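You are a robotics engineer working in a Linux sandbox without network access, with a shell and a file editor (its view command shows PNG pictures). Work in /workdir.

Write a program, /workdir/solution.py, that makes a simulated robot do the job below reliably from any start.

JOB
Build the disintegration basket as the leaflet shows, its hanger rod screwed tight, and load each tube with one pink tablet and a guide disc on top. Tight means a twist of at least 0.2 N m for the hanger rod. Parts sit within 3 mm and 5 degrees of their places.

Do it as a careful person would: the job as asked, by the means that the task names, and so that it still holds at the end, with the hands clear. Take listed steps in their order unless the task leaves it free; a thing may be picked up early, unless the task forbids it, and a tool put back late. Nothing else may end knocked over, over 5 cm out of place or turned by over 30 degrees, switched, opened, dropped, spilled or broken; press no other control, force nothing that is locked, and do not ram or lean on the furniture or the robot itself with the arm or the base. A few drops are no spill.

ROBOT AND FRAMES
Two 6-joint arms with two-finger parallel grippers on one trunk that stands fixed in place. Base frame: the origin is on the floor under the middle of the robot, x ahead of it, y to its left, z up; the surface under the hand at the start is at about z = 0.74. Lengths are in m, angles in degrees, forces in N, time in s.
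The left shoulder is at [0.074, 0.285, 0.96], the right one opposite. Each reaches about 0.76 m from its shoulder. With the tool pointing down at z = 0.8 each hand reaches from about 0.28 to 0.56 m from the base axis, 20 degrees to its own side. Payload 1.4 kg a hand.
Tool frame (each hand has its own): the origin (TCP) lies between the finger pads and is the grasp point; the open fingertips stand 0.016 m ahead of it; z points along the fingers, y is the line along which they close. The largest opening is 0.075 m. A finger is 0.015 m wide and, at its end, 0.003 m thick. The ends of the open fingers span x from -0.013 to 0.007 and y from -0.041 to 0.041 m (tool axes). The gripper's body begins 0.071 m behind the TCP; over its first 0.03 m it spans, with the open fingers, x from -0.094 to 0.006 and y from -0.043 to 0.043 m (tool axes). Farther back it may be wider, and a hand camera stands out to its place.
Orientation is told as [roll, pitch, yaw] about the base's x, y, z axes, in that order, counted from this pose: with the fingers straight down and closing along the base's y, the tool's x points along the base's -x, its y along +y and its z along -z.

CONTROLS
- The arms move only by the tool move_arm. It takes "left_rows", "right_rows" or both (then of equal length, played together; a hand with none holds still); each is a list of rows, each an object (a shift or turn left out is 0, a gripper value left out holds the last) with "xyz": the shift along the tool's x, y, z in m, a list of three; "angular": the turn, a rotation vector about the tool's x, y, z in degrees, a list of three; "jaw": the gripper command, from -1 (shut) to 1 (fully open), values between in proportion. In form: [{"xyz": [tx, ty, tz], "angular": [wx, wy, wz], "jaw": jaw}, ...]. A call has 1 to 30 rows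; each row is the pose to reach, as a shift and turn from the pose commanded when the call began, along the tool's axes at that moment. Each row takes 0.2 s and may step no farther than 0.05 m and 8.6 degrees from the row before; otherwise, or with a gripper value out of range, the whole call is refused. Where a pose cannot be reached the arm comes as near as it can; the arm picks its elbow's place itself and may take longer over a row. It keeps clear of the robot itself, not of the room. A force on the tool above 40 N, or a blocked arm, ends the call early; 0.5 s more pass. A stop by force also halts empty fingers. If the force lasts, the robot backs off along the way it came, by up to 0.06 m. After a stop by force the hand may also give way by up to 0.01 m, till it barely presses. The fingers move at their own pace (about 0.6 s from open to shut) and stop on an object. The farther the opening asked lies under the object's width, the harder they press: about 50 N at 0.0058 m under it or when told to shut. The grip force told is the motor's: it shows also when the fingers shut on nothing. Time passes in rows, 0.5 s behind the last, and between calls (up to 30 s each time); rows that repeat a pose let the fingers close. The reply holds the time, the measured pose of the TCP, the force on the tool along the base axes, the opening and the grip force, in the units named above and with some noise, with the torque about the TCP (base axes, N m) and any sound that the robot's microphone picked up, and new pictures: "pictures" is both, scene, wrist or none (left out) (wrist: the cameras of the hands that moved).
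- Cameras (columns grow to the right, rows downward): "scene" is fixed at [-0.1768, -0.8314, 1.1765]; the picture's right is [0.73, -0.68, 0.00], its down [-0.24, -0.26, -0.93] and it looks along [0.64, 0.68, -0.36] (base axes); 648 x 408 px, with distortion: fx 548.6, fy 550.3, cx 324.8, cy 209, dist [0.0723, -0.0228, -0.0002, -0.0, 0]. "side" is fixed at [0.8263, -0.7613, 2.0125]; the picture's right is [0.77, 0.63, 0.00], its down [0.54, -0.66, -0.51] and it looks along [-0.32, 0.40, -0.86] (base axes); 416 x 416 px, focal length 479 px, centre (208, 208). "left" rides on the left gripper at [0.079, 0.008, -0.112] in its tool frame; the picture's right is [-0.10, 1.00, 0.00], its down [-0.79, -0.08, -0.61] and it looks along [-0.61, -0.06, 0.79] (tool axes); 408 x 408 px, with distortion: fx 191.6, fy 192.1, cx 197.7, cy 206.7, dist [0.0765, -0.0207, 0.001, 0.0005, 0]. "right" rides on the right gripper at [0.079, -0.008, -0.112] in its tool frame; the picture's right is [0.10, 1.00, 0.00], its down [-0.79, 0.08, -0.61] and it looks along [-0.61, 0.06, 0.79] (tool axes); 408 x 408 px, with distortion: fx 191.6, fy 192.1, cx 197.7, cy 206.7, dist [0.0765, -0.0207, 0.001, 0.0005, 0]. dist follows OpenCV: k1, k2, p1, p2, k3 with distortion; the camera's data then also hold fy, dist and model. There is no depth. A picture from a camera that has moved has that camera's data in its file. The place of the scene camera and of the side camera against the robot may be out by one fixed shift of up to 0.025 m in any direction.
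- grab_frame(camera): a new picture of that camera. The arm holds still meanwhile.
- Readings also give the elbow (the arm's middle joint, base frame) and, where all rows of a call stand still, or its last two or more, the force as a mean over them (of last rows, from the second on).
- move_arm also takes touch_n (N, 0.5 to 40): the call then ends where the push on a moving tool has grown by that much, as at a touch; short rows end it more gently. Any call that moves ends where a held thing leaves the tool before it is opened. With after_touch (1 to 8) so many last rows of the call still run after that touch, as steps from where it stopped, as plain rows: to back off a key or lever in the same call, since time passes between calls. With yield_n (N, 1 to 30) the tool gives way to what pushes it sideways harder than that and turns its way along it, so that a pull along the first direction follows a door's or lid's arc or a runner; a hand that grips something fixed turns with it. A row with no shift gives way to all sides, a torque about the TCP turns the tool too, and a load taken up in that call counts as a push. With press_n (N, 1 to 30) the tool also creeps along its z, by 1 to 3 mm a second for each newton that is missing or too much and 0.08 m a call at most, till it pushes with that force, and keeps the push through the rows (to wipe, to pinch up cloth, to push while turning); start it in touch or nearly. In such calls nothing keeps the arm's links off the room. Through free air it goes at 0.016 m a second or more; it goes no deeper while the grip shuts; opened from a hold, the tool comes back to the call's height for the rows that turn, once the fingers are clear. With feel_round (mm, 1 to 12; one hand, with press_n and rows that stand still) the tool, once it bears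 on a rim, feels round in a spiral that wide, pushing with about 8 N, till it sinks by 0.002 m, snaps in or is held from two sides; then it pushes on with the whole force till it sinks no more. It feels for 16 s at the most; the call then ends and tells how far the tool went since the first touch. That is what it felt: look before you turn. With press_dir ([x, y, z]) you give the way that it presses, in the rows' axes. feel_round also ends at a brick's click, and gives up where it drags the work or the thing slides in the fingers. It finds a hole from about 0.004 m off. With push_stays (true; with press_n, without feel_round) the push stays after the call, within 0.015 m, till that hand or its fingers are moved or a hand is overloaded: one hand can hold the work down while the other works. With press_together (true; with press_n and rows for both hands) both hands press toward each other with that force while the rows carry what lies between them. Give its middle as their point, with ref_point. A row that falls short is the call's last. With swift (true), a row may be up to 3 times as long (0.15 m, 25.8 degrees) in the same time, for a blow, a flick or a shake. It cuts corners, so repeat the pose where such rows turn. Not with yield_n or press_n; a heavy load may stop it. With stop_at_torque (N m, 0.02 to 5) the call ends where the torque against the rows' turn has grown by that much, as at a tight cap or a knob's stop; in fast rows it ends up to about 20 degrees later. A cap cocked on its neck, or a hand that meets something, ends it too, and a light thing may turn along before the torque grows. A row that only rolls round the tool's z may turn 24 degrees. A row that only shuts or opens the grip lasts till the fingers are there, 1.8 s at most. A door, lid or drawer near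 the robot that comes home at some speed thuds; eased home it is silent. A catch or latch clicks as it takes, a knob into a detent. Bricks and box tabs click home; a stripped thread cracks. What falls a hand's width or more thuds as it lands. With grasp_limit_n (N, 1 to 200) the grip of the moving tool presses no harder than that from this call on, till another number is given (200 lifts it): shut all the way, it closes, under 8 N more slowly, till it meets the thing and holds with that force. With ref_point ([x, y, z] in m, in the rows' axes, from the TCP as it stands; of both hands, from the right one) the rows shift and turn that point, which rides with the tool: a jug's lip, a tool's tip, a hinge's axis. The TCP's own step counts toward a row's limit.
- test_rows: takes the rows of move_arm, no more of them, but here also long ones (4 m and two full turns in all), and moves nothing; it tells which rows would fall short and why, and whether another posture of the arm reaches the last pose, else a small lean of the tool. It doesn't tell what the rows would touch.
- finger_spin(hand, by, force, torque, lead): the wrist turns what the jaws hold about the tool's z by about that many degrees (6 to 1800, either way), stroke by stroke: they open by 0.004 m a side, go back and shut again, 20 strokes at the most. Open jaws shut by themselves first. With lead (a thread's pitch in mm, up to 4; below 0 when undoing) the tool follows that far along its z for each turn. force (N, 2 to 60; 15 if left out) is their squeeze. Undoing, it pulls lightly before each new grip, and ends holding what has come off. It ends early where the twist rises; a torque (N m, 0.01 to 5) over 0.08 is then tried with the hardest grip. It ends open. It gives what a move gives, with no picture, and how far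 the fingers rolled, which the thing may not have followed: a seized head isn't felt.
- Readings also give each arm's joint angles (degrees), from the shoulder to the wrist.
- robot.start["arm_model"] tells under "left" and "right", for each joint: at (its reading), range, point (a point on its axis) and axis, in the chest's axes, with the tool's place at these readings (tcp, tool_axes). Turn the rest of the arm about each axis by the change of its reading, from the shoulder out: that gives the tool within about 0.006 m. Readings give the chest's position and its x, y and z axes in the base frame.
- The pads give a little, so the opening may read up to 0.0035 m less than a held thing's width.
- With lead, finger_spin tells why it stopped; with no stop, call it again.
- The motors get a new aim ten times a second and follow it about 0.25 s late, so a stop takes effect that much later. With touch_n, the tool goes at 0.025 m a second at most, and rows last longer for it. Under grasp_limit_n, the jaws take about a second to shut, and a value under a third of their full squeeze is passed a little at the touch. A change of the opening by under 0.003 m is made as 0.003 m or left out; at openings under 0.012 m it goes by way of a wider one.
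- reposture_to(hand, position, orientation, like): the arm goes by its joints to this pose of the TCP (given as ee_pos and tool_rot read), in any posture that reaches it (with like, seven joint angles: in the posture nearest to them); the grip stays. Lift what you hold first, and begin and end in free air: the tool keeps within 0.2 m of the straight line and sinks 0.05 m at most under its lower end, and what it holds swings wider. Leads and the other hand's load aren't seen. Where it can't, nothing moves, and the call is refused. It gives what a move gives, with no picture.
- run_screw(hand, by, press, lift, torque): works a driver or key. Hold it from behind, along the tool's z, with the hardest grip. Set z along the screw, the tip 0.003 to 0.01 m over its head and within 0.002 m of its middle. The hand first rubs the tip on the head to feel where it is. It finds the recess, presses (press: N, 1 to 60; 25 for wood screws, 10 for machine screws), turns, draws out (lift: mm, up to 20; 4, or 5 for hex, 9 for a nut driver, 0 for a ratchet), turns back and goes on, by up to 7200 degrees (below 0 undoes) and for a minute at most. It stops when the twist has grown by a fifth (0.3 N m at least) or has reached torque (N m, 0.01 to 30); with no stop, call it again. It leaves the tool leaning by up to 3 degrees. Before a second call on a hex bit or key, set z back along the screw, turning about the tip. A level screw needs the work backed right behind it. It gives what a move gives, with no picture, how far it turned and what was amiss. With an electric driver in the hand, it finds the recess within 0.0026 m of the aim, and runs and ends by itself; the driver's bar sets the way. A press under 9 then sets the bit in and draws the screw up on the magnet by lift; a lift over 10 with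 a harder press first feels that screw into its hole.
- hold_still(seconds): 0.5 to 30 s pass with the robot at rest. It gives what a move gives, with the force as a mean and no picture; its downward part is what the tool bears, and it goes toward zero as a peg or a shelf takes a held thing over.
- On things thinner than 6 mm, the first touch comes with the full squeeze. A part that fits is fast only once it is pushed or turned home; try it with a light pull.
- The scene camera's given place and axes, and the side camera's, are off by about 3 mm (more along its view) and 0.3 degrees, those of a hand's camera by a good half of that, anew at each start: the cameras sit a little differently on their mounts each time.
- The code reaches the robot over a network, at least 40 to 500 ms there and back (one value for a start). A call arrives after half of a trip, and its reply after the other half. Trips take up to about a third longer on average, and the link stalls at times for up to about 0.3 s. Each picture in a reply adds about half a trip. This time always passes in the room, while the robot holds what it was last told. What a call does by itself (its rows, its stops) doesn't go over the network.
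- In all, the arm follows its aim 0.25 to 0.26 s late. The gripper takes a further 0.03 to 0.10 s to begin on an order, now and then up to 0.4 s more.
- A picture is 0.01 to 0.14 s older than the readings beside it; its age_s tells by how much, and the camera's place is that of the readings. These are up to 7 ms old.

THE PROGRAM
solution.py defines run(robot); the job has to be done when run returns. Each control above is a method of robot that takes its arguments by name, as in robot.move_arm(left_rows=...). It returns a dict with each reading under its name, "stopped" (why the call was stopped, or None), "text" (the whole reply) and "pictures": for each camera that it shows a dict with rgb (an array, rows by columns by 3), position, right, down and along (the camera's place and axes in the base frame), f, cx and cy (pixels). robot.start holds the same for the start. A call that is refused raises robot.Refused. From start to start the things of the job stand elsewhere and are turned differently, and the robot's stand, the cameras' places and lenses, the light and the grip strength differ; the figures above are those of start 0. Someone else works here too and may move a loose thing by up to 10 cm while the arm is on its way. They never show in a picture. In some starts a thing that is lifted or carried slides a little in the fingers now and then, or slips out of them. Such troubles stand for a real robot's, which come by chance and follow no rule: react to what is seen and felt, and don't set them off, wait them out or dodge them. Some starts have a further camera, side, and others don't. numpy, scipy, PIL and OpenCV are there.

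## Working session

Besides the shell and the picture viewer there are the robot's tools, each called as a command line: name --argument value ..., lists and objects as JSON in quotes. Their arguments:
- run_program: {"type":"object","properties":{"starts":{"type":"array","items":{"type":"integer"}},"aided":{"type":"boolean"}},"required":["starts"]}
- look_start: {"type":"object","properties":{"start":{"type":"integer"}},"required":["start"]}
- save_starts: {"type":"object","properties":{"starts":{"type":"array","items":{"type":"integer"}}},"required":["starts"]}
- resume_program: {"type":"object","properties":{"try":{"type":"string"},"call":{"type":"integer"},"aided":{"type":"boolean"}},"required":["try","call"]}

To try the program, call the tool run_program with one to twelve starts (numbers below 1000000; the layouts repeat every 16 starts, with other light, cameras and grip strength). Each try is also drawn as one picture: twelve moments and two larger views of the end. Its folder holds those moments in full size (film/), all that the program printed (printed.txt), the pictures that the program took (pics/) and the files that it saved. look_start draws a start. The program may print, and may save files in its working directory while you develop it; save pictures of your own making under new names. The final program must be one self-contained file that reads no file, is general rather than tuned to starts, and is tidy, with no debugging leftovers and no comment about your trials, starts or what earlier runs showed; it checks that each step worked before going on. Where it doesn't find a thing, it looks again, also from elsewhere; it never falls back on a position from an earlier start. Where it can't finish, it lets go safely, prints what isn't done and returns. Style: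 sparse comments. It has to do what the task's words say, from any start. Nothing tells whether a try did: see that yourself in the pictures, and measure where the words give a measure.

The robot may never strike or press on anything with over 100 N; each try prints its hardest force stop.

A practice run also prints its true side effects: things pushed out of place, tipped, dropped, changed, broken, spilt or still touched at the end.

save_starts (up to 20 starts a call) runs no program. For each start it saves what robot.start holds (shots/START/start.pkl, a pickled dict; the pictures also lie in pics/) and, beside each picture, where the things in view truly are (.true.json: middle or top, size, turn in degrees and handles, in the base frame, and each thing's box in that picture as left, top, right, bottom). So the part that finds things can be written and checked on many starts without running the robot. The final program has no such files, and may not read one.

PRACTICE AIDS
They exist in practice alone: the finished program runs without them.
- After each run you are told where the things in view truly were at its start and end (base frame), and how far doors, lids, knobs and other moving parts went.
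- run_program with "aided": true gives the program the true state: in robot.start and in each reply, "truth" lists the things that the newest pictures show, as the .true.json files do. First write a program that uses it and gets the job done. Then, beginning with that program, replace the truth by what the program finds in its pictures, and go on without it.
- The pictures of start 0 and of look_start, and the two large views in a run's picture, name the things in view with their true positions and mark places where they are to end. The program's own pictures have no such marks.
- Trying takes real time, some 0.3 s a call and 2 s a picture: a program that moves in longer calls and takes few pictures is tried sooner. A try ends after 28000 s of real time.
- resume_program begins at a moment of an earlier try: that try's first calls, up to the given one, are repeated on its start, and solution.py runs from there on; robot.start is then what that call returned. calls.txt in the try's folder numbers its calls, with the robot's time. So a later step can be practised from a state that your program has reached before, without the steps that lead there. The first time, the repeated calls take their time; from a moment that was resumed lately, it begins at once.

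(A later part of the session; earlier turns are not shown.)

```bash
cd /workdir && cat src/p9_job.py
```

```text
# ---------------------------------------------------------------- the job

SEATS = {TUBE: at(HOLES) @ shift(z=TUBE_LEN / 2 - POCKET_DEPTH),
         LID: shift(z=np.array([LID_TOP])),
         ROD: shift(z=np.array([HUB_TOP + 4 * MM])),
         TABLET: at(HOLES) @ shift(z=LID_TOP + 4 * MM),
         DISC: at(HOLES) @ shift(z=LID_TOP + DISC_THICK / 2)}
RISE = {TUBE: 0.09, LID: 0.025, ROD: 0.1, TABLET: 0.04, DISC: 0.045}
SEAT_GAPE = 6 * MM
MOST_STROKES, MOST_WIPES, MOST_SETBACKS = 30, 8, 16
TIGHT_READING = 0.36  # N m, with up to 0.1 of joint friction in it


class Job(Hands):
    def __init__(self, robot):
        super().__init__(robot)
        self.empty = {kind: list(range(len(seats))) for kind, seats in SEATS.items()}
        self.tight = False
        self.unchecked = []  # holes whose disc may have stuck

    @property
    def wanted(self):
        return {kind: len(seats) for kind, seats in self.empty.items()}

    def seat(self, kind, k, solids):
        return Goal(kind, self.base @ SEATS[kind][k], solids, RISE[kind], SEAT_GAPE)

    def order_pockets(self):
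        """Leaves those pockets till last that can be reached between their neighbours."""
        left, order = list(self.empty[TUBE]), []
        while left:
            def cost(k):
                others = [solid for j in left if j != k for solid in TUBE.solids(self.base @ SEATS[TUBE][j])]
                return min(self.seat(TUBE, k, self.fixed + others).table(arm)[0].min() for arm in self.arms)
            order.insert(0, min(left, key=cost))
            left.remove(order[0])
        self.empty[TUBE] = order

    @staticmethod
    def displacement(view, shape, pose, room, name, least=0.35):
        """How something shows displaced from where the calibration has it."""
        fit = Fit([view], shape, pose, room)
        print('  ' + name, round(fit.quality, 2), fit.count, (fit.place - pose[:3, 3]) * 1e3, untwist(fit.pose @ inv(pose))[3:] / DEG)  #D
        if fit.quality < least:
            raise Setback(f'the {name} is not in its place')
        return fit.pose @ inv(pose)

    def see_base(self, view):
        return self.displacement(view, lambda eye: base_shape(eye, HOLES[self.empty[TUBE]]), self.base, slack(2, 2, 0.3, 0.3), 'lower plate')

    def see_lid(self, view):
        return self.displacement(view, lid_shape, self.base @ SEATS[LID][0], slack(2, 1, 0.3, 1), 'top plate', 0.15)

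    def fit_next(self, kind):
        """Takes the handiest thing of a kind to a seat, or as far as one grip allows."""
        things = [thing for thing in self.loose if thing.kind is kind]
        if not things:
            self.failures.append((None, np.zeros(3)))
            raise Setback(f'no {kind.name} is in sight')
        solids = self.solids()
        seats = {self.seat(kind, k, solids): k for k in self.empty[kind][:1 if kind is TUBE else 6]}
        failures = {thing: self.failures_of(kind, thing.place) for thing in things}
        starts = {Goal(kind, thing.pose, self.solids(thing), kind.lift, GAPE, 2, failures[thing]): thing for thing in things}
        start, end = min(itertools.product(starts, seats),
                         key=lambda pair: (min(best_leg(self.arms, *pair).cost, 30) + 5 * max(failures[starts[pair[0]]] - 1, 0)
                                           + 30 * (starts[pair[0]].merit < 0.35)))
        thing = starts[start]
        self.failures.append((kind, thing.place))
        rests = rests_for(kind, free_spots(self.arms, start.solids, self.base), start.solids)
        leg = first_leg(self.arms, start, end, lambda: rests)
        print(kind.name.upper(), seats[end], thing.place * 1e3, leg and (leg.arm.side, round(float(leg.cost), 1), leg.end is end, round(np.arccos(-leg.pick[2, 2]) / DEG), round(np.arccos(-leg.place[2, 2]) / DEG)), 'call', self.robot.n)  #D
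        if leg is None:
            raise Setback(f'the {kind.name} cannot be reached')
        self.pick(thing, leg)
        if leg.end is not end:
            return self.set_down(leg)
        {TUBE: self.seat_tube, LID: self.seat_lid, ROD: self.seat_rod, TABLET: self.drop_tablet, DISC: self.drop_disc}[kind](leg)
        self.failures.pop()
        self.empty[kind].remove(seats[end])
        if kind in (TUBE, LID, ROD):
            thing.pose = end.pose
            self.fitted.append(thing)
        if kind is DISC:
            self.unchecked.append(seats[end])

    def set_down(self, leg):
        arm = leg.arm
        tool = self.line_up(leg, self.bring(leg), lambda view: np.eye(4), shift(z=5.5 * MM))
        arm.push(tool, arm.pressing(2 * MM) @ shift(z=-2 * MM) @ tool)
        thing = self.let_go(arm, GAPE)
        thing.pose = self.on_support(leg.end.pose, thing.kind, 0.012)
        self.loose.append(thing)

    def seat_tube(self, leg):
        arm = leg.arm
        self.enter(leg, self.see_base, POCKET_DEPTH, POCKET_DEPTH)
        self.let_go(arm, SEAT_GAPE)
        self.robot.tag = 'out'  #D
        self.displacement(arm.look(), rim_shape, leg.end.pose, slack(1.5, 1, 0.01, 0.01), 'tube')

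    def seat_lid(self, leg):
        arm = leg.arm
        self.enter(leg, self.see_base, RECESS_DEPTH, RECESS_DEPTH)
        lid = self.let_go(arm, GAPE)
        self.robot.tag = 'out'  #D
        fit = Fit([arm.look()], lid_shape, leg.end.pose, slack(3, 3, 2, 3))
        off = untwist(inv(leg.end.pose) @ fit.pose)
        print('  seated', round(fit.quality, 2), off / ([MM] * 3 + [DEG] * 3))  #D
        if fit.quality < 0.35 or abs(off[:3]).max() > 3 * MM or norm(off[3:5]) > 2 * DEG or abs(off[5]) > 5 * DEG:
            lid.pose = fit.pose
            self.loose.append(lid)
            raise Setback('the top plate is not seated')

    def seat_rod(self, leg):
        """Once the hub guides the rod, it is held lightly, so that it follows the bore and does not bind."""
        arm = leg.arm
        tool = self.enter(leg, self.see_lid, ROD_LEN - 4 * MM, 8 * MM)
        arm.jaws(0, grasp_limit_n=10)
        height = arm.miss(tool)[2]
        arm.sink(shift(z=height) @ tool, np.linspace(0, height, 9)[1:], 7 * MM)
        print('  stud', arm.miss(tool)[:3] * 1e3, arm.reply[arm.side + '_finger_force'])  #D
        self.let_go(arm, GAPE, 0.03)
        self.robot.tag = 'out'  #D
        self.displacement(arm.look(), rod_shape, leg.end.pose, slack(1, 3, 0.3, 0.01), 'rod', 0.2)

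    def plan_stroke(self):
        """The arm and the grips, about the knob's underside, of the best quarter turn clockwise."""
        knob = Goal(ROD, at(self.base[:3, 3]) @ shift(z=HUB_TOP), self.solids(self.fitted[-1]), 0.04, GAPE)
        strokes = []
        for arm, lean in itertools.product(self.arms, range(10, 55, 5)):
            grips = rot(Z, np.arange(150, -150, -5) * DEG) @ grip(lean, 10.5 * MM)
            costs = knob.judge(arm, knob.pose @ grips) + lean / 30
            strokes += [(costs[k:k + 19].max(), arm, grips[k:k + 19]) for k in range(len(grips) - 18)]
        cost, arm, grips = min(strokes, key=lambda stroke: stroke[0])
        if cost == np.inf:
            raise Setback('the knob cannot be turned')
        return arm, grips

    def tighten(self):
        """Turns the knob in quarter turns, and slowly once it resists, until the twist is well over what is asked."""
        arm, grips = self.plan_stroke()
        knob = self.base[:3, 3] + [0, 0, HUB_TOP]
        self.robot.tag = 'knob'  #D
        view = self.go(arm, arm.solve(shift(z=0.04) @ at(knob) @ grips[0]), ROD.width + GAPE, look=True)
        tools = at(carry(self.see_lid(view), knob[None])[0]) @ grips
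        arm.descend(tools[0], (0.02, 0.008, 0.003))
        for stroke in range(MOST_STROKES):
            arm.creep(shift(z=MM) @ tools[0])
            arm.jaws(0, 4, grasp_limit_n=40)
            reached = 0
            if self.grips(arm, ROD):
                arm.glide(shift(z=-2 * MM) @ tools[1:], pace=0.035, stop_at_torque=0.25)
                reached = norm(untwist(inv(tools) @ arm.tool)[:, 3:]).argmin()
                while reached < len(tools) - 1 and not self.tight:
                    reached += 1
                    arm.glide(tools[[reached]])
                    self.tight = arm.reply[arm.side + '_torque'][2] > TIGHT_READING
                    print('  snug', reached, arm.reply[arm.side + '_torque'])  #D
            print('STROKE', stroke, reached, arm.opening, arm.reply[arm.side + '_torque'])  #D
            arm.jaws(ROD.width + GAPE)
            if self.tight or not reached:
                break
            arm.glide(tools[reached::-1], pace=0.035)
        arm.take_lead()
        arm.rise(0.04)
        if not self.tight:
            raise Setback('the rod did not come tight')

    def drop_tablet(self, leg):
        arm = leg.arm
        self.line_up(leg, self.bring(leg), self.see_lid, np.eye(4), 1.5 * MM)
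        tablet = self.let_go(arm, SEAT_GAPE, 0.025)
        self.robot.tag = 'out'  #D
        view = arm.look()
        u, v = grid(*[np.arange(-PLATE_R, PLATE_R, MM)] * 2)
        top = carry(self.see_lid(view) @ self.base, np.c_[u, v, 0 * u + LID_TOP + TABLET_THICK / 2][np.hypot(u, v) < PLATE_R - 5 * MM])
        pink = top[sample(view.pink / (view.grey + 0.05), view.pixel(top)) > 0.3]
        print('  pink', len(pink))  #D
        if len(pink) > 40:
            tablet.pose = at(np.median(pink, 0))
            self.loose.append(tablet)
            raise Setback('the tablet missed its tube')

    def drop_disc(self, leg):
        """Stirs the disc lightly on the mouth of its hole, which is hardly wider, until it sinks in."""
        arm, pose = leg.arm, self.bring(leg)
        for _ in range(3):
            tool = self.line_up(leg, pose, self.see_lid, shift(z=4 * MM))
            arm.push(tool, shift(z=-2 * MM) @ tool)
            print('  touch', arm.miss(tool)[:3] * 1e3)  #D
            press = arm.pressing(3 * MM)
            arm.stir(press @ tool, np.linspace(1, 2.5, 16) * MM)
            print('  stir1', arm.miss(tool)[:3] * 1e3)  #D
            arm.stir(press @ shift(z=-3.5 * MM) @ tool, np.linspace(2, 1, 12) * MM)
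            print('  stir2', arm.miss(tool)[:3] * 1e3)  #D
            self.robot.tag = 'in'; arm.look()  #D
            if arm.miss(tool)[2] < -2.7 * MM:
                break
            arm.rise(0.012)
        else:
            raise Setback('the disc does not go in')
        self.let_go(arm, SEAT_GAPE, 0.025)

    def over_hole(self, hole, height, sight_cost):
        """The arm and the pose that best hold shut fingertips this high over a hole."""
        goal = Goal(DISC, hole @ shift(z=-DISC_THICK / 2), self.solids(), 0.035 - height, -DISC.width, sight_cost)
        grips = np.array([tip_grip(lean, DISC_THICK / 2 + height) for lean in LEANS])
        options = [(cost + lean / 20 + 2 * (arm is not self.active), arm, tool)
                   for arm in self.arms for cost, tool, lean in zip(*goal.options(arm, grips), LEANS)]
        cost, arm, tool = min(options, key=lambda option: option[0])
        if cost == np.inf:
            raise Setback('a hole cannot be reached')
        return arm, tool

    def stuck_disc(self, hole):
        """Looks into a hole. Returns the pose of a disc that sticks in it, or None if the green of the tube shows."""
        arm, tool = self.over_hole(hole, 0.03, 8)
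        self.robot.tag = 'check'  #D
        view = self.go(arm, arm.solve(tool), 0, look=True)
        seen = self.see_lid(view) @ hole

        def tint(*radii):
            points = np.vstack([circle((0, 0, 0), radius * MM, 24, view.eye)[0] for radius in radii])
            red, green, _ = sample(view.colour, view.pixel(carry(seen, points))).T
            return np.median(1 - red / (green + 0.01))

        disc, clearness = match_bores(view, seen @ shift(z=-1.5 * MM), np.diag(slack(0.7, 1, 14, 0.01)))
        print('  hole', round(tint(2, 4, 6) - tint(14.5), 3), round(clearness, 2), round(np.arccos(disc[2, 2]) / DEG), (disc - seen)[:3, 3] * 1e3, [(t['centre'][2], t['tilt']) for t in arm.reply.get('truth', []) if 'disc' in t['name'] and norm(t['centre'][:2] - hole[:2, 3]) < 0.018])  #D
        if tint(2, 4, 6) - tint(14.5) < 0.06 or (clearness > 0.15 and disc[2, 2] > np.cos(40 * DEG)):
            return hole @ inv(seen) @ disc

    def free_disc(self):
        """Wipes a disc that has stuck in the mouth of its hole toward its high side, until it drops."""
        hole = self.base @ shift(z=LID_TOP) @ at(HOLES[self.unchecked[0]])
        for _ in range(MOST_WIPES):
            disc = self.stuck_disc(hole)
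            if disc is None:
                return self.unchecked.pop(0)
            arm, tool = self.over_hole(hole, 4 * MM, 0)
            self.robot.tag = 'wipe'  #D
            view = self.go(arm, arm.solve(shift(z=0.03) @ tool), 0, look=True)
            uphill = -unit(disc[:3, 2] * [1, 1, 0])
            top = carry(disc, BORES[:1])[0] - hole[:3, 3]
            start = self.see_lid(view) @ at(top + 3 * MM * uphill) @ shift(z=-4 * MM) @ tool
            arm.descend(start, (0.015, 0.009, 0.006))
            arm.push(*[at(way * MM * uphill) @ shift(z=-3 * MM) @ start for way in range(0, 13, 1)])
            print('  wipe', arm.miss(start)[:3] * 1e3, uphill)  #D
            arm.rise(0.02)
        raise Setback('a disc sticks in its hole')

    def next_step(self):
        if self.unchecked:
            return self.free_disc
        for kind in SEATS:
            if self.empty[kind]:
                return lambda: self.fit_next(kind)
            if kind is ROD and not self.tight:
                return self.tighten

    def empty_hand(self):
        """Draws the working hand back, and sets down what it still holds."""
        arm = self.active
        if arm is None:
            return
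        if arm.held and not self.grips(arm, arm.held.kind):
            arm.held = None
        with suppress(Setback):
            arm.rise(0.09 if arm.held and arm.held.kind is ROD else 0.03)
        if arm.held:
            solids = self.solids()
            rests = rests_for(arm.held.kind, free_spots(self.arms, solids, self.base), solids)
            options = [(*rest.options(arm, inv(arm.hold)[None]), rest) for rest in rests]
            _, tools, rest = min(options, key=lambda option: option[0][0])
            self.set_down(SimpleNamespace(arm=arm, place=tools[0], end=rest))

    def set_up(self):
        for arm in self.arms:
            arm.travel([arm.station(*PARK)], opening=0)
        self.look_round(self.wanted, self.calibrate(self.survey(SURVEY)))
        self.order_pockets()

    def work(self):
        if self.base is None:
            self.set_up()
        setbacks, upset = 0, False
        while (step := self.next_step()) and setbacks < MOST_SETBACKS:
            self.robot.dump(self)  #D
            try:
                if upset:
                    self.empty_hand()
                    self.look_round(self.wanted)
                step()
                upset = False
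            except (Setback, self.robot.Refused) as setback:
                print('SETBACK', setback, 'call', self.robot.n)  #D
                setbacks, upset = setbacks + 1, True

    def finish(self):
        with suppress(Setback, self.robot.Refused):
            self.empty_hand()
        with suppress(Setback, self.robot.Refused):
            if self.active:
                self.park()

    def undone(self):
        tasks = [f'{count} x {kind.name} to be put in' for kind, count in self.wanted.items() if count]
        return tasks + ['the rod to be screwed tight'] * (not self.tight) + ['a disc to be freed'] * len(self.unchecked)
```

```bash
cd /workdir && cat t50.py; cat off.py; cat s.sh g.sh; cat sub.py; ls runs | tail -20; du -sh runs; df -h . | tail -1
```

```text
import sys
exec(open('off.py').read())
import gc
for k in range(16):
    arms,V,C,T=lay(k);base=C.base;view=V[0]
    solids=TUBE.solids(base)+LID.solids(base@SEATS[LID][0])+ROD.solids(base@SEATS[ROD][0])+[block(base@shift(.2,0,-.026)@rot(Y,28*DEG)@shift(.1,0,-.01),.2,.45,.32)]+BODY
    rng=np.random.default_rng(0);n=20000;s=f'{k}'
    for hole in carry(base,HOLES):
        h=rng.uniform(.09,.2,n);eyes=hole+np.c_[0*h,0*h,LID_TOP+h]
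        spin,a,b=rng.uniform([-np.pi,-.7,-.7],[np.pi,.2,.7],(n,3)).T
        cams=at(eyes)@rot(X,np.pi)@rot(Z,spin)@rot(Y,b)@rot(X,a)
        cnt=[]
        for arm in arms:
            tools=cams@inv(arm.mount);q=arm.solve(tools,5*DEG)
            uv=view.image_of(carry(inv(cams),hole[None])[:,0])-view.centre
            ok=~np.isnan(q[:,0])&(abs(uv-[0,-75])<[170,105]).all(1)
            ok[ok]=clearance(solids,tools[ok],hand_balls(0)[::2])>.02
            cnt.append(int(ok.sum()))
        s+=f' {cnt}'
    print(s,flush=True);del V;gc.collect()
import glob,sys,os,json
exec(''.join(open(f).read() for f in sorted(glob.glob('/workdir/src/p[0-9]*.py'))+['/workdir/src/dev.py']));print=_print
def load(run):
    d=_pickle.load(open(glob.glob(f'/workdir/runs/{run}/log.pkl')[-1],'rb'));L=d['log']
    class R: start=L[0][2]
    arms=[Arm(R,s) for s in('left','right')];V=[]
    for i,(name,kw,rep) in enumerate(L):
        for a in arms:
            if a.side+'_width' in rep: a.take(rep)
            if i and a.side in (rep.get('pictures') or {}):
                v=View(a,rep['pictures'][a.side]);v.tag=kw.get('tag');v.i=i;v.rep=rep;V.append(v)
    return arms,V,d
def truth(d):
    T={}
    for name,kw,rep in d['log']:
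        for t in rep.get('truth',[]): T[(t['name'],tuple(np.round(t['centre'],2)))]=t
    return list(T.values())
def save(f,im): cv2.imwrite(f,np.clip(im,0,255).astype(np.uint8)[...,::-1] if im.ndim==3 else np.clip(im,0,255).astype(np.uint8))
def tile(ims,cols):
    ims=list(ims)+[ims[0]*0]*(-len(ims)%cols)
    return np.vstack([np.hstack(ims[k:k+cols]) for k in range(0,len(ims),cols)])
def calibrated(run):
    arms,V,d=load(run);C=Calibration(arms)
    for v in V:
        f=spot_base(v)
        if f:C.add(v,f)
    C.solve()
    for v in V:v.update()
    return arms,V,d,C
def lay(k):
    """calibrated survey of layout k; truth in my frame"""
    run=f'00[67]_start{k+16}';arms,V,d=load(run);c=_pickle.load(open('/workdir/v/cal16.pkl','rb'))[k];C=Calibration(arms);C.x=c['x']
    for arm,*e in zip(arms,*C.errors(C.x)): arm.root,arm.offset,arm.mount=e
    for v in V:v.update()
    g=inv(_pickle.load(open('/workdir/v/gauge.pkl','rb'))[run])
    T=[dict(t,p=carry(g,np.array([t['centre']]))[0]) for t in c['truth']]
    return arms,V,C,T
_lay=lay
def lay(k):
    arms,V,C,T=_lay(k)
    balance_colours(V,C.base)
    return arms,V,C,T
def state(run,call=None):
    fs=glob.glob(f'/workdir/runs/{run}*/st*.pkl');f=max(fs,key=lambda f:int(f.split('/st')[-1][:-4])) if call is None else [f for f in fs if f.endswith(f'/st{call}.pkl')][-1]
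    class R: start={}
    return undump(open(f,'rb').read(),R)
def replay(run):
    """job at the end, and the views of the run with its calibration"""
    job=state(run);d=_pickle.load(open(glob.glob(f'/workdir/runs/{run}*/log.pkl')[-1],'rb'));V=[]
    for i,(name,kw,rep) in enumerate(d['log']):
        for a in job.arms:
            if a.side+'_width' in rep: a.take(rep)
            rows=kw.get(a.side+'_rows')
            if rows and kw.get('pictures'): a.slack=0.
            if i and a.side in (rep.get('pictures') or {}):
                v=View(a,rep['pictures'][a.side]);v.tag=kw.get('tag');v.i=i+d.get('first',0);v.rep=rep;V.append(v)
    return job,V,d
def crop(v,p,size=(96,96),S=5,gain=1.3,fits=()):
    u=v.pixel(np.array(p)[None])[0].round();w,h=size
    im=cv2.resize(cv2.getRectSubPix(v.rgb,size,(float(u[0])+.5,float(u[1])+.5)),None,fx=S,fy=S,interpolation=cv2.INTER_CUBIC)*gain
    for (shape,T),c in zip(fits,[(255,0,0),(255,255,0),(0,255,0),(255,0,255)]):
        for pts in shape(carry(inv(T),v.eye[None])[0]).values():
            for q in (v.pixel(carry(T,pts[0]))-u+[w/2-1,h/2-1]+.5)*S: cv2.circle(im,tuple(q.round().astype(int).tolist()),1,c,-1)
    cv2.putText(im,f'{getattr(v,"i","")} {getattr(v,"tag","")}',(3,14),0,.5,(255,255,0),1)
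    return im
def surveyed(run):
    """job with the first stock-taking's views"""
    job,V,d=replay(run)
    n=min(int(f.split('/st')[-1][:-4]) for f in glob.glob(f'/workdir/runs/{run}*/st*.pkl'))
    return state(run,n),[v for v in V if v.i<=n],d
def lazy(run):
    """job, log and a generator of views"""
    job=state(run);d=_pickle.load(open(glob.glob(f'/workdir/runs/{run}*/log.pkl')[-1],'rb'))
    def gen(lo=0,hi=1e9,tags=None):
        for i,(name,kw,rep) in enumerate(d['log']):
            for a in job.arms:
                if a.side+'_width' in rep: a.take(rep)
                if kw.get(a.side+'_rows') and kw.get('pictures'): a.slack=0.
                c=i+d.get('first',0)
                if i and a.side in (rep.get('pictures') or {}) and lo<=c<=hi and (tags is None or kw.get('tag') in tags):
                    v=View(a,rep['pictures'][a.side]);v.tag=kw.get('tag');v.i=c;v.rep=rep;yield v
    return job,gen,d
#!/bin/bash
# s.sh run [pattern]: short log
grep -E "${2:-^[A-Z][A-Z]|^[a-z]}" runs/$1/dbg.txt | grep -v "^DUMP" | cut -c1-${3:-170}
#!/bin/bash
# g.sh run [from-regex]: compact debug log
sed 's/ \+/ /g' runs/$1/dbg.txt | awk -v p="${2:-.}" '$0~p{on=1} on{ if ($1=="glide") {sub(/\] lead.*/,"]"); print substr($0,1,60)} else print substr($0,1,120)}'
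def sub(f,a,b):
    f=f if '/' in f else __import__('glob').glob(f'/workdir/src/{f}*.py')[0]
    s=open(f).read();assert s.count(a)>=1,(f,a);open(f,'w').write(s.replace(a,b))
def between(f,a,b,new):
    f=f if '/' in f else __import__('glob').glob(f'/workdir/src/{f}*.py')[0]
    s=open(f).read();i=s.index(a);j=s.index(b,i) if b else len(s);open(f,'w').write(s[:i]+new+s[j:])
017_start33
018_start33
019_start33
020_start33
021_start33
022_start33
023_start33
024_start33
025_start33
026_start33
027_start32
027_start34
027_start35
027_start40
028_start32
029_start32
030_start48
030_start49
030_start51
030_start54
3.4G	runs
/dev/vda        252G  4.9G   77G   6% /
```

```bash
cd /workdir && cat t46.py t47.py; cat t36.py t39.py t28.py
```

```text
import sys,time
exec(open('off.py').read())
from multiprocessing import Pool
out=[]
def one(k):
    global print
    print=lambda *a,**k:None
    cv2.setNumThreads(1)
    arms,V,C,T=lay(k)
    job=Job(arms[0].robot);job.arms=arms;job.base=C.base
    job.fixed=[block(C.base@shift(z=-0.02),.6,1.4,.13)]
    t=time.time();ok=job.take_stock(V,job.wanted,True);s=f'{k:2d} {ok} '
    job.order_pockets()
    for kind in SEATS:
        th=[t for t in job.loose if t.kind is kind]
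        s+=f'| {kind.name[:4]} {len(th)} m{min([t.merit for t in th],default=0):.2f} '
        while job.empty[kind] and th:
            solids=job.solids()
            seats={job.seat(kind,j,solids):j for j in job.empty[kind][:1 if kind is TUBE else 6]}
            starts={Goal(kind,t.pose,job.solids(t),kind.lift,GAPE,2,0):t for t in th}
            start,end=min(itertools.product(starts,seats),key=lambda p:min(best_leg(arms,*p).cost,30))
            thing=starts[start]
            rests=rests_for(kind,free_spots(arms,start.solids,job.base),start.solids)
            leg=first_leg(arms,start,end,lambda:rests)
            s+='X ' if leg is None else ('' if leg.end is end and leg.cost<8 else f'{leg.cost:.0f}{"" if leg.end is end else "r"} ')
            th.remove(thing);job.loose.remove(thing);job.empty[kind].remove(seats[end])
            if kind in(TUBE,LID,ROD): thing.pose=end.pose;job.fitted.append(thing)
    return s+f' fences {[round(job.across(f.pose[:3,3]),2) for f in job.fences]} {time.time()-t:.0f}s'
if __name__=='__main__':
    ks=[int(a) for a in sys.argv[1:]] or range(16)
    with Pool(4) as p:
        for s in p.imap(one,ks): _print(s,flush=True)
import sys,time
exec(open('off.py').read())
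print=lambda *a,**k:None
def site(k):
    arms,V,C,T=lay(k)
    job=Job(arms[0].robot);job.arms=arms;job.base=C.base
    job.fixed=[block(C.base@shift(z=-0.02),.6,1.4,.13)]
    job.take_stock(V,job.wanted,True)
    return job,V,T
if __name__=='__main__':
  ims=[]
  for k in map(int,sys.argv[1:]):
    job,V,T=site(k);arms=job.arms
    with open(f'v/site{k}.pkl','wb') as f:
        for a in arms: a.robot=None;a.reply=None
        job.robot=None;_P(f).dump(job)
    _print('layout',k,'base',job.base[:3,3],[round(norm((job.base[:3,3]-a.root[:3,3])[:2]),2) for a in arms])
    for t in job.loose:
        g=Goal(t.kind,t.pose,job.solids(t),t.kind.lift,GAPE,2,0)
        c=[g.table(a)[0].min() for a in arms];r=[round(float(norm((t.place-a.root[:3,3])[:2])),3) for a in arms]
        near=min(T,key=lambda x:norm(x['p']-t.place))
        if min(c)>5 or t.merit<.4: _print(' ',t.kind.name,t.place*1e3,'up' if is_upright(t.pose) else 'lying',round(t.merit,2),np.round(c,1),r,near['name'][:6],(near['p']-t.place)*1e3,near.get('tilt'))
    p=Plan(V,job.base,-0.3,0.4,0.7)
    im=np.dstack([p.fuse(lambda v,c=c:v.colour[...,c].copy(),TABLE+.01) for c in range(3)])
    im=np.nan_to_num(im)*110
    P=p.point(*np.indices(p.shape),TABLE+.003)
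    for s in job.fixed+job.fences+BODY:
        m=np.uint8(s.distance(P)<0);im[(m-cv2.erode(m,np.ones((3,3))))>0]=(255,255,0)
    for a in arms:
        r=norm((P-a.root[:3,3])[...,:2]);im[abs(r-.7)<.001]=(255,0,0)
    for t in job.loose:
        r,c=p.cell(t.place)[0];cv2.circle(im,(int(c),int(r)),10,(0,255,0),1)
    ims.append(np.ascontiguousarray(im[::-1,::-1]))
  save('v/a.png',tile(ims,2))
import sys
exec(open('off.py').read())
# t36 run from to name: truth per call, compact
d=_pickle.load(open(glob.glob(f'/workdir/runs/{sys.argv[1]}*/log.pkl')[-1],'rb'));last=None
for i,(n,kw,rep) in enumerate(d['log']):
    c=i+d['first']
    if not int(sys.argv[2])<=c<=int(sys.argv[3]): continue
    s=' '.join(f"{t['name'].split()[-1]}({t['centre'][0]*1e3:.0f},{t['centre'][1]*1e3:.0f},{t['centre'][2]*1e3:.0f};{t.get('tilt')})" for t in rep.get('truth',[]) if any(k in t['name'] for k in sys.argv[4:]))
    side='left' if 'left_rows' in kw else 'right'
    if s!=last: print(c,kw.get('tag'),np.array(rep.get(side+'_ee_pos',[0]))*1e3,s);last=s
import sys
exec(open('off.py').read())
# t39 run tag from to [n S]: crops round the lid
job,V,d=lazy(sys.argv[1]);a,b=int(sys.argv[3]),int(sys.argv[4]);V=V(a,b)
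n=int(sys.argv[5]) if len(sys.argv)>5 else 140
S=int(sys.argv[6]) if len(sys.argv)>6 else 3
ims=[crop(v,job.base[:3,3]+[0,0,LID_TOP],(n,n),S) for v in V if a<=v.i<=b and v.tag in sys.argv[2].split(',')]
save('v/a.png',tile(ims,min(len(ims),1280//(n*S))))
import sys
exec(open('off.py').read())
# t28 run from to [size S cols]: crops round the finger tips
job,V,d=lazy(sys.argv[1]);a,b=int(sys.argv[2]),int(sys.argv[3]);V=V(a,b)
n=int(sys.argv[4]) if len(sys.argv)>4 else 100
S=int(sys.argv[5]) if len(sys.argv)>5 else 3
ims=[crop(v,(v.tool@shift(0.012,0,0.016))[:3,3],(n,n),S) for v in V if a<=v.i<=b]
save('v/a.png',tile(ims,min(len(ims),1280//(n*S))))
```

```bash
cd /workdir && grep -H "SETBACK" runs/02[7-9]*/dbg.txt runs/030*/dbg.txt runs/02[0-6]*/dbg.txt | cut -c1-200; ls runs/030_start54 | head -30; cat runs/030_start54/printed.txt | tail -20
```

```text
runs/027_start32/dbg.txt:SETBACK no clear way call 35
runs/027_start32/dbg.txt:SETBACK no clear way call 83
runs/027_start32/dbg.txt:SETBACK the tube is not where it was call 106
runs/027_start32/dbg.txt:SETBACK the tube is not where it was call 127
runs/027_start32/dbg.txt:SETBACK the left arm was stopped: stopped in row 4 (left hand): the held thing left the tool; the commanded pose is now the measured one call 160
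runs/027_start32/dbg.txt:SETBACK the rod did not come tight call 521
runs/027_start32/dbg.txt:SETBACK the rod did not come tight call 547
runs/027_start32/dbg.txt:SETBACK the rod did not come tight call 574
runs/027_start32/dbg.txt:SETBACK the rod did not come tight call 601
runs/027_start32/dbg.txt:SETBACK the rod did not come tight call 626
runs/027_start32/dbg.txt:SETBACK the rod did not come tight call 652
runs/027_start32/dbg.txt:SETBACK the rod did not come tight call 680
runs/027_start32/dbg.txt:SETBACK the rod did not come tight call 708
runs/027_start32/dbg.txt:SETBACK the rod did not come tight call 733
runs/027_start32/dbg.txt:SETBACK the rod did not come tight call 762
runs/027_start32/dbg.txt:SETBACK the rod did not come tight call 789
runs/027_start34/dbg.txt:SETBACK no clear way call 93
runs/027_start34/dbg.txt:SETBACK no clear way call 110
runs/027_start34/dbg.txt:SETBACK no clear way call 225
runs/027_start34/dbg.txt:SETBACK no clear way call 243
runs/027_start34/dbg.txt:SETBACK the top plate is not in its place call 682
runs/027_start34/dbg.txt:SETBACK the disc was missed call 883
runs/027_start34/dbg.txt:SETBACK the top plate is not in its place call 931
runs/027_start35/dbg.txt:SETBACK the left arm was stopped: stopped in row 5 (left hand): the arm was blocked (forearm on something outside); the commanded pose is now the measured one call 209
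runs/027_start35/dbg.txt:SETBACK no clear way call 237
runs/027_start35/dbg.txt:SETBACK no clear way call 254
runs/027_start35/dbg.txt:SETBACK no clear way call 271
runs/027_start35/dbg.txt:SETBACK no clear way call 288
runs/027_start35/dbg.txt:SETBACK the top plate does not go in call 436
runs/027_start35/dbg.txt:SETBACK the tablet missed its tube call 707
runs/027_start35/dbg.txt:SETBACK the top plate is not in its place call 764
runs/027_start35/dbg.txt:SETBACK the tablet is not where it was call 790
runs/027_start35/dbg.txt:SETBACK the tablet is not where it was call 808
runs/027_start35/dbg.txt:SETBACK the top plate is not in its place call 842
runs/027_start35/dbg.txt:SETBACK the tablet is not where it was call 873
runs/027_start35/dbg.txt:SETBACK the tablet is not where it was call 937
runs/027_start35/dbg.txt:SETBACK the tablet is not where it was call 980
runs/027_start35/dbg.txt:SETBACK no tablet is in sight call 1019
runs/027_start35/dbg.txt:SETBACK no tablet is in sight call 1054
runs/030_start48/dbg.txt:SETBACK the tablet is not where it was call 578
runs/030_start48/dbg.txt:SETBACK the right arm was stopped: stopped in row 4 (right hand): the held thing left the tool; the commanded pose is now the measured one call 642
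runs/030_start48/dbg.txt:SETBACK no tablet is in sight call 677
runs/030_start48/dbg.txt:SETBACK no tablet is in sight call 717
runs/030_start48/dbg.txt:SETBACK no tablet is in sight call 755
runs/030_start48/dbg.txt:SETBACK no tablet is in sight call 790
runs/030_start48/dbg.txt:SETBACK no tablet is in sight call 828
runs/030_start48/dbg.txt:SETBACK no tablet is in sight call 864
runs/030_start48/dbg.txt:SETBACK no tablet is in sight call 900
runs/030_start48/dbg.txt:SETBACK no tablet is in sight call 933
runs/030_start48/dbg.txt:SETBACK no tablet is in sight call 973
runs/030_start48/dbg.txt:SETBACK no tablet is in sight call 1012
runs/030_start48/dbg.txt:SETBACK no tablet is in sight call 1053
runs/030_start48/dbg.txt:SETBACK no tablet is in sight call 1089
runs/030_start48/dbg.txt:SETBACK no tablet is in sight call 1125
runs/030_start48/dbg.txt:SETBACK no tablet is in sight call 1163
runs/030_start49/dbg.txt:SETBACK the tablet missed its tube call 589
runs/030_start49/dbg.txt:SETBACK the tablet is not where it was call 608
runs/030_start49/dbg.txt:SETBACK no tablet is in sight call 664
runs/030_start49/dbg.txt:SETBACK no tablet is in sight call 699
runs/030_start49/dbg.txt:SETBACK no tablet is in sight call 732
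runs/030_start49/dbg.txt:SETBACK no tablet is in sight call 767
runs/030_start49/dbg.txt:SETBACK no tablet is in sight call 800
runs/030_start49/dbg.txt:SETBACK no tablet is in sight call 834
runs/030_start49/dbg.txt:SETBACK no tablet is in sight call 869
runs/030_start49/dbg.txt:SETBACK no tablet is in sight call 901
runs/030_start49/dbg.txt:SETBACK no tablet is in sight call 935
runs/030_start49/dbg.txt:SETBACK no tablet is in sight call 972
runs/030_start49/dbg.txt:SETBACK no tablet is in sight call 1008
runs/030_start49/dbg.txt:SETBACK no tablet is in sight call 1040
runs/030_start49/dbg.txt:SETBACK no tablet is in sight call 1071
runs/030_start49/dbg.txt:SETBACK no tablet is in sight call 1104
runs/030_start51/dbg.txt:SETBACK the tablet missed its tube call 537
runs/030_start51/dbg.txt:SETBACK the tablet is not where it was call 557
runs/030_start51/dbg.txt:SETBACK no tablet is in sight call 613
runs/030_start51/dbg.txt:SETBACK no tablet is in sight call 649
runs/030_start51/dbg.txt:SETBACK no tablet is in sight call 683
runs/030_start51/dbg.txt:SETBACK no tablet is in sight call 715
runs/030_start51/dbg.txt:SETBACK no tablet is in sight call 748
runs/030_start51/dbg.txt:SETBACK no tablet is in sight call 784
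runs/030_start51/dbg.txt:SETBACK no tablet is in sight call 817
runs/030_start51/dbg.txt:SETBACK no tablet is in sight call 849
runs/030_start51/dbg.txt:SETBACK no tablet is in sight call 879
runs/030_start51/dbg.txt:SETBACK no tablet is in sight call 911
runs/030_start51/dbg.txt:SETBACK no tablet is in sight call 944
runs/030_start51/dbg.txt:SETBACK no tablet is in sight call 977
runs/030_start51/dbg.txt:SETBACK no tablet is in sight call 1013
runs/030_start51/dbg.txt:SETBACK no tablet is in sight call 1047
runs/030_start54/dbg.txt:SETBACK no top plate is in sight call 278
runs/030_start54/dbg.txt:SETBACK the disc does not go in call 927
runs/030_start54/dbg.txt:SETBACK the disc does not go in call 1084
runs/026_start33/dbg.txt:SETBACK no clear way call 737
runs/026_start33/dbg.txt:SETBACK no clear way call 819
runs/026_start33/dbg.txt:SETBACK no clear way call 913
calls.txt
dbg.txt
film
film.png
log.pkl
pics
printed.txt
solution.py
st1084.pkl
st1142.pkl
st1145.pkl
st116.pkl
st151.pkl
st183.pkl
st224.pkl
st246.pkl
st278.pkl
st321.pkl
st380.pkl
st477.pkl
st500.pkl
st51.pkl
st523.pkl
st545.pkl
st569.pkl
st595.pkl
st616.pkl
st671.pkl
st672.pkl
st716.pkl
undone []
```

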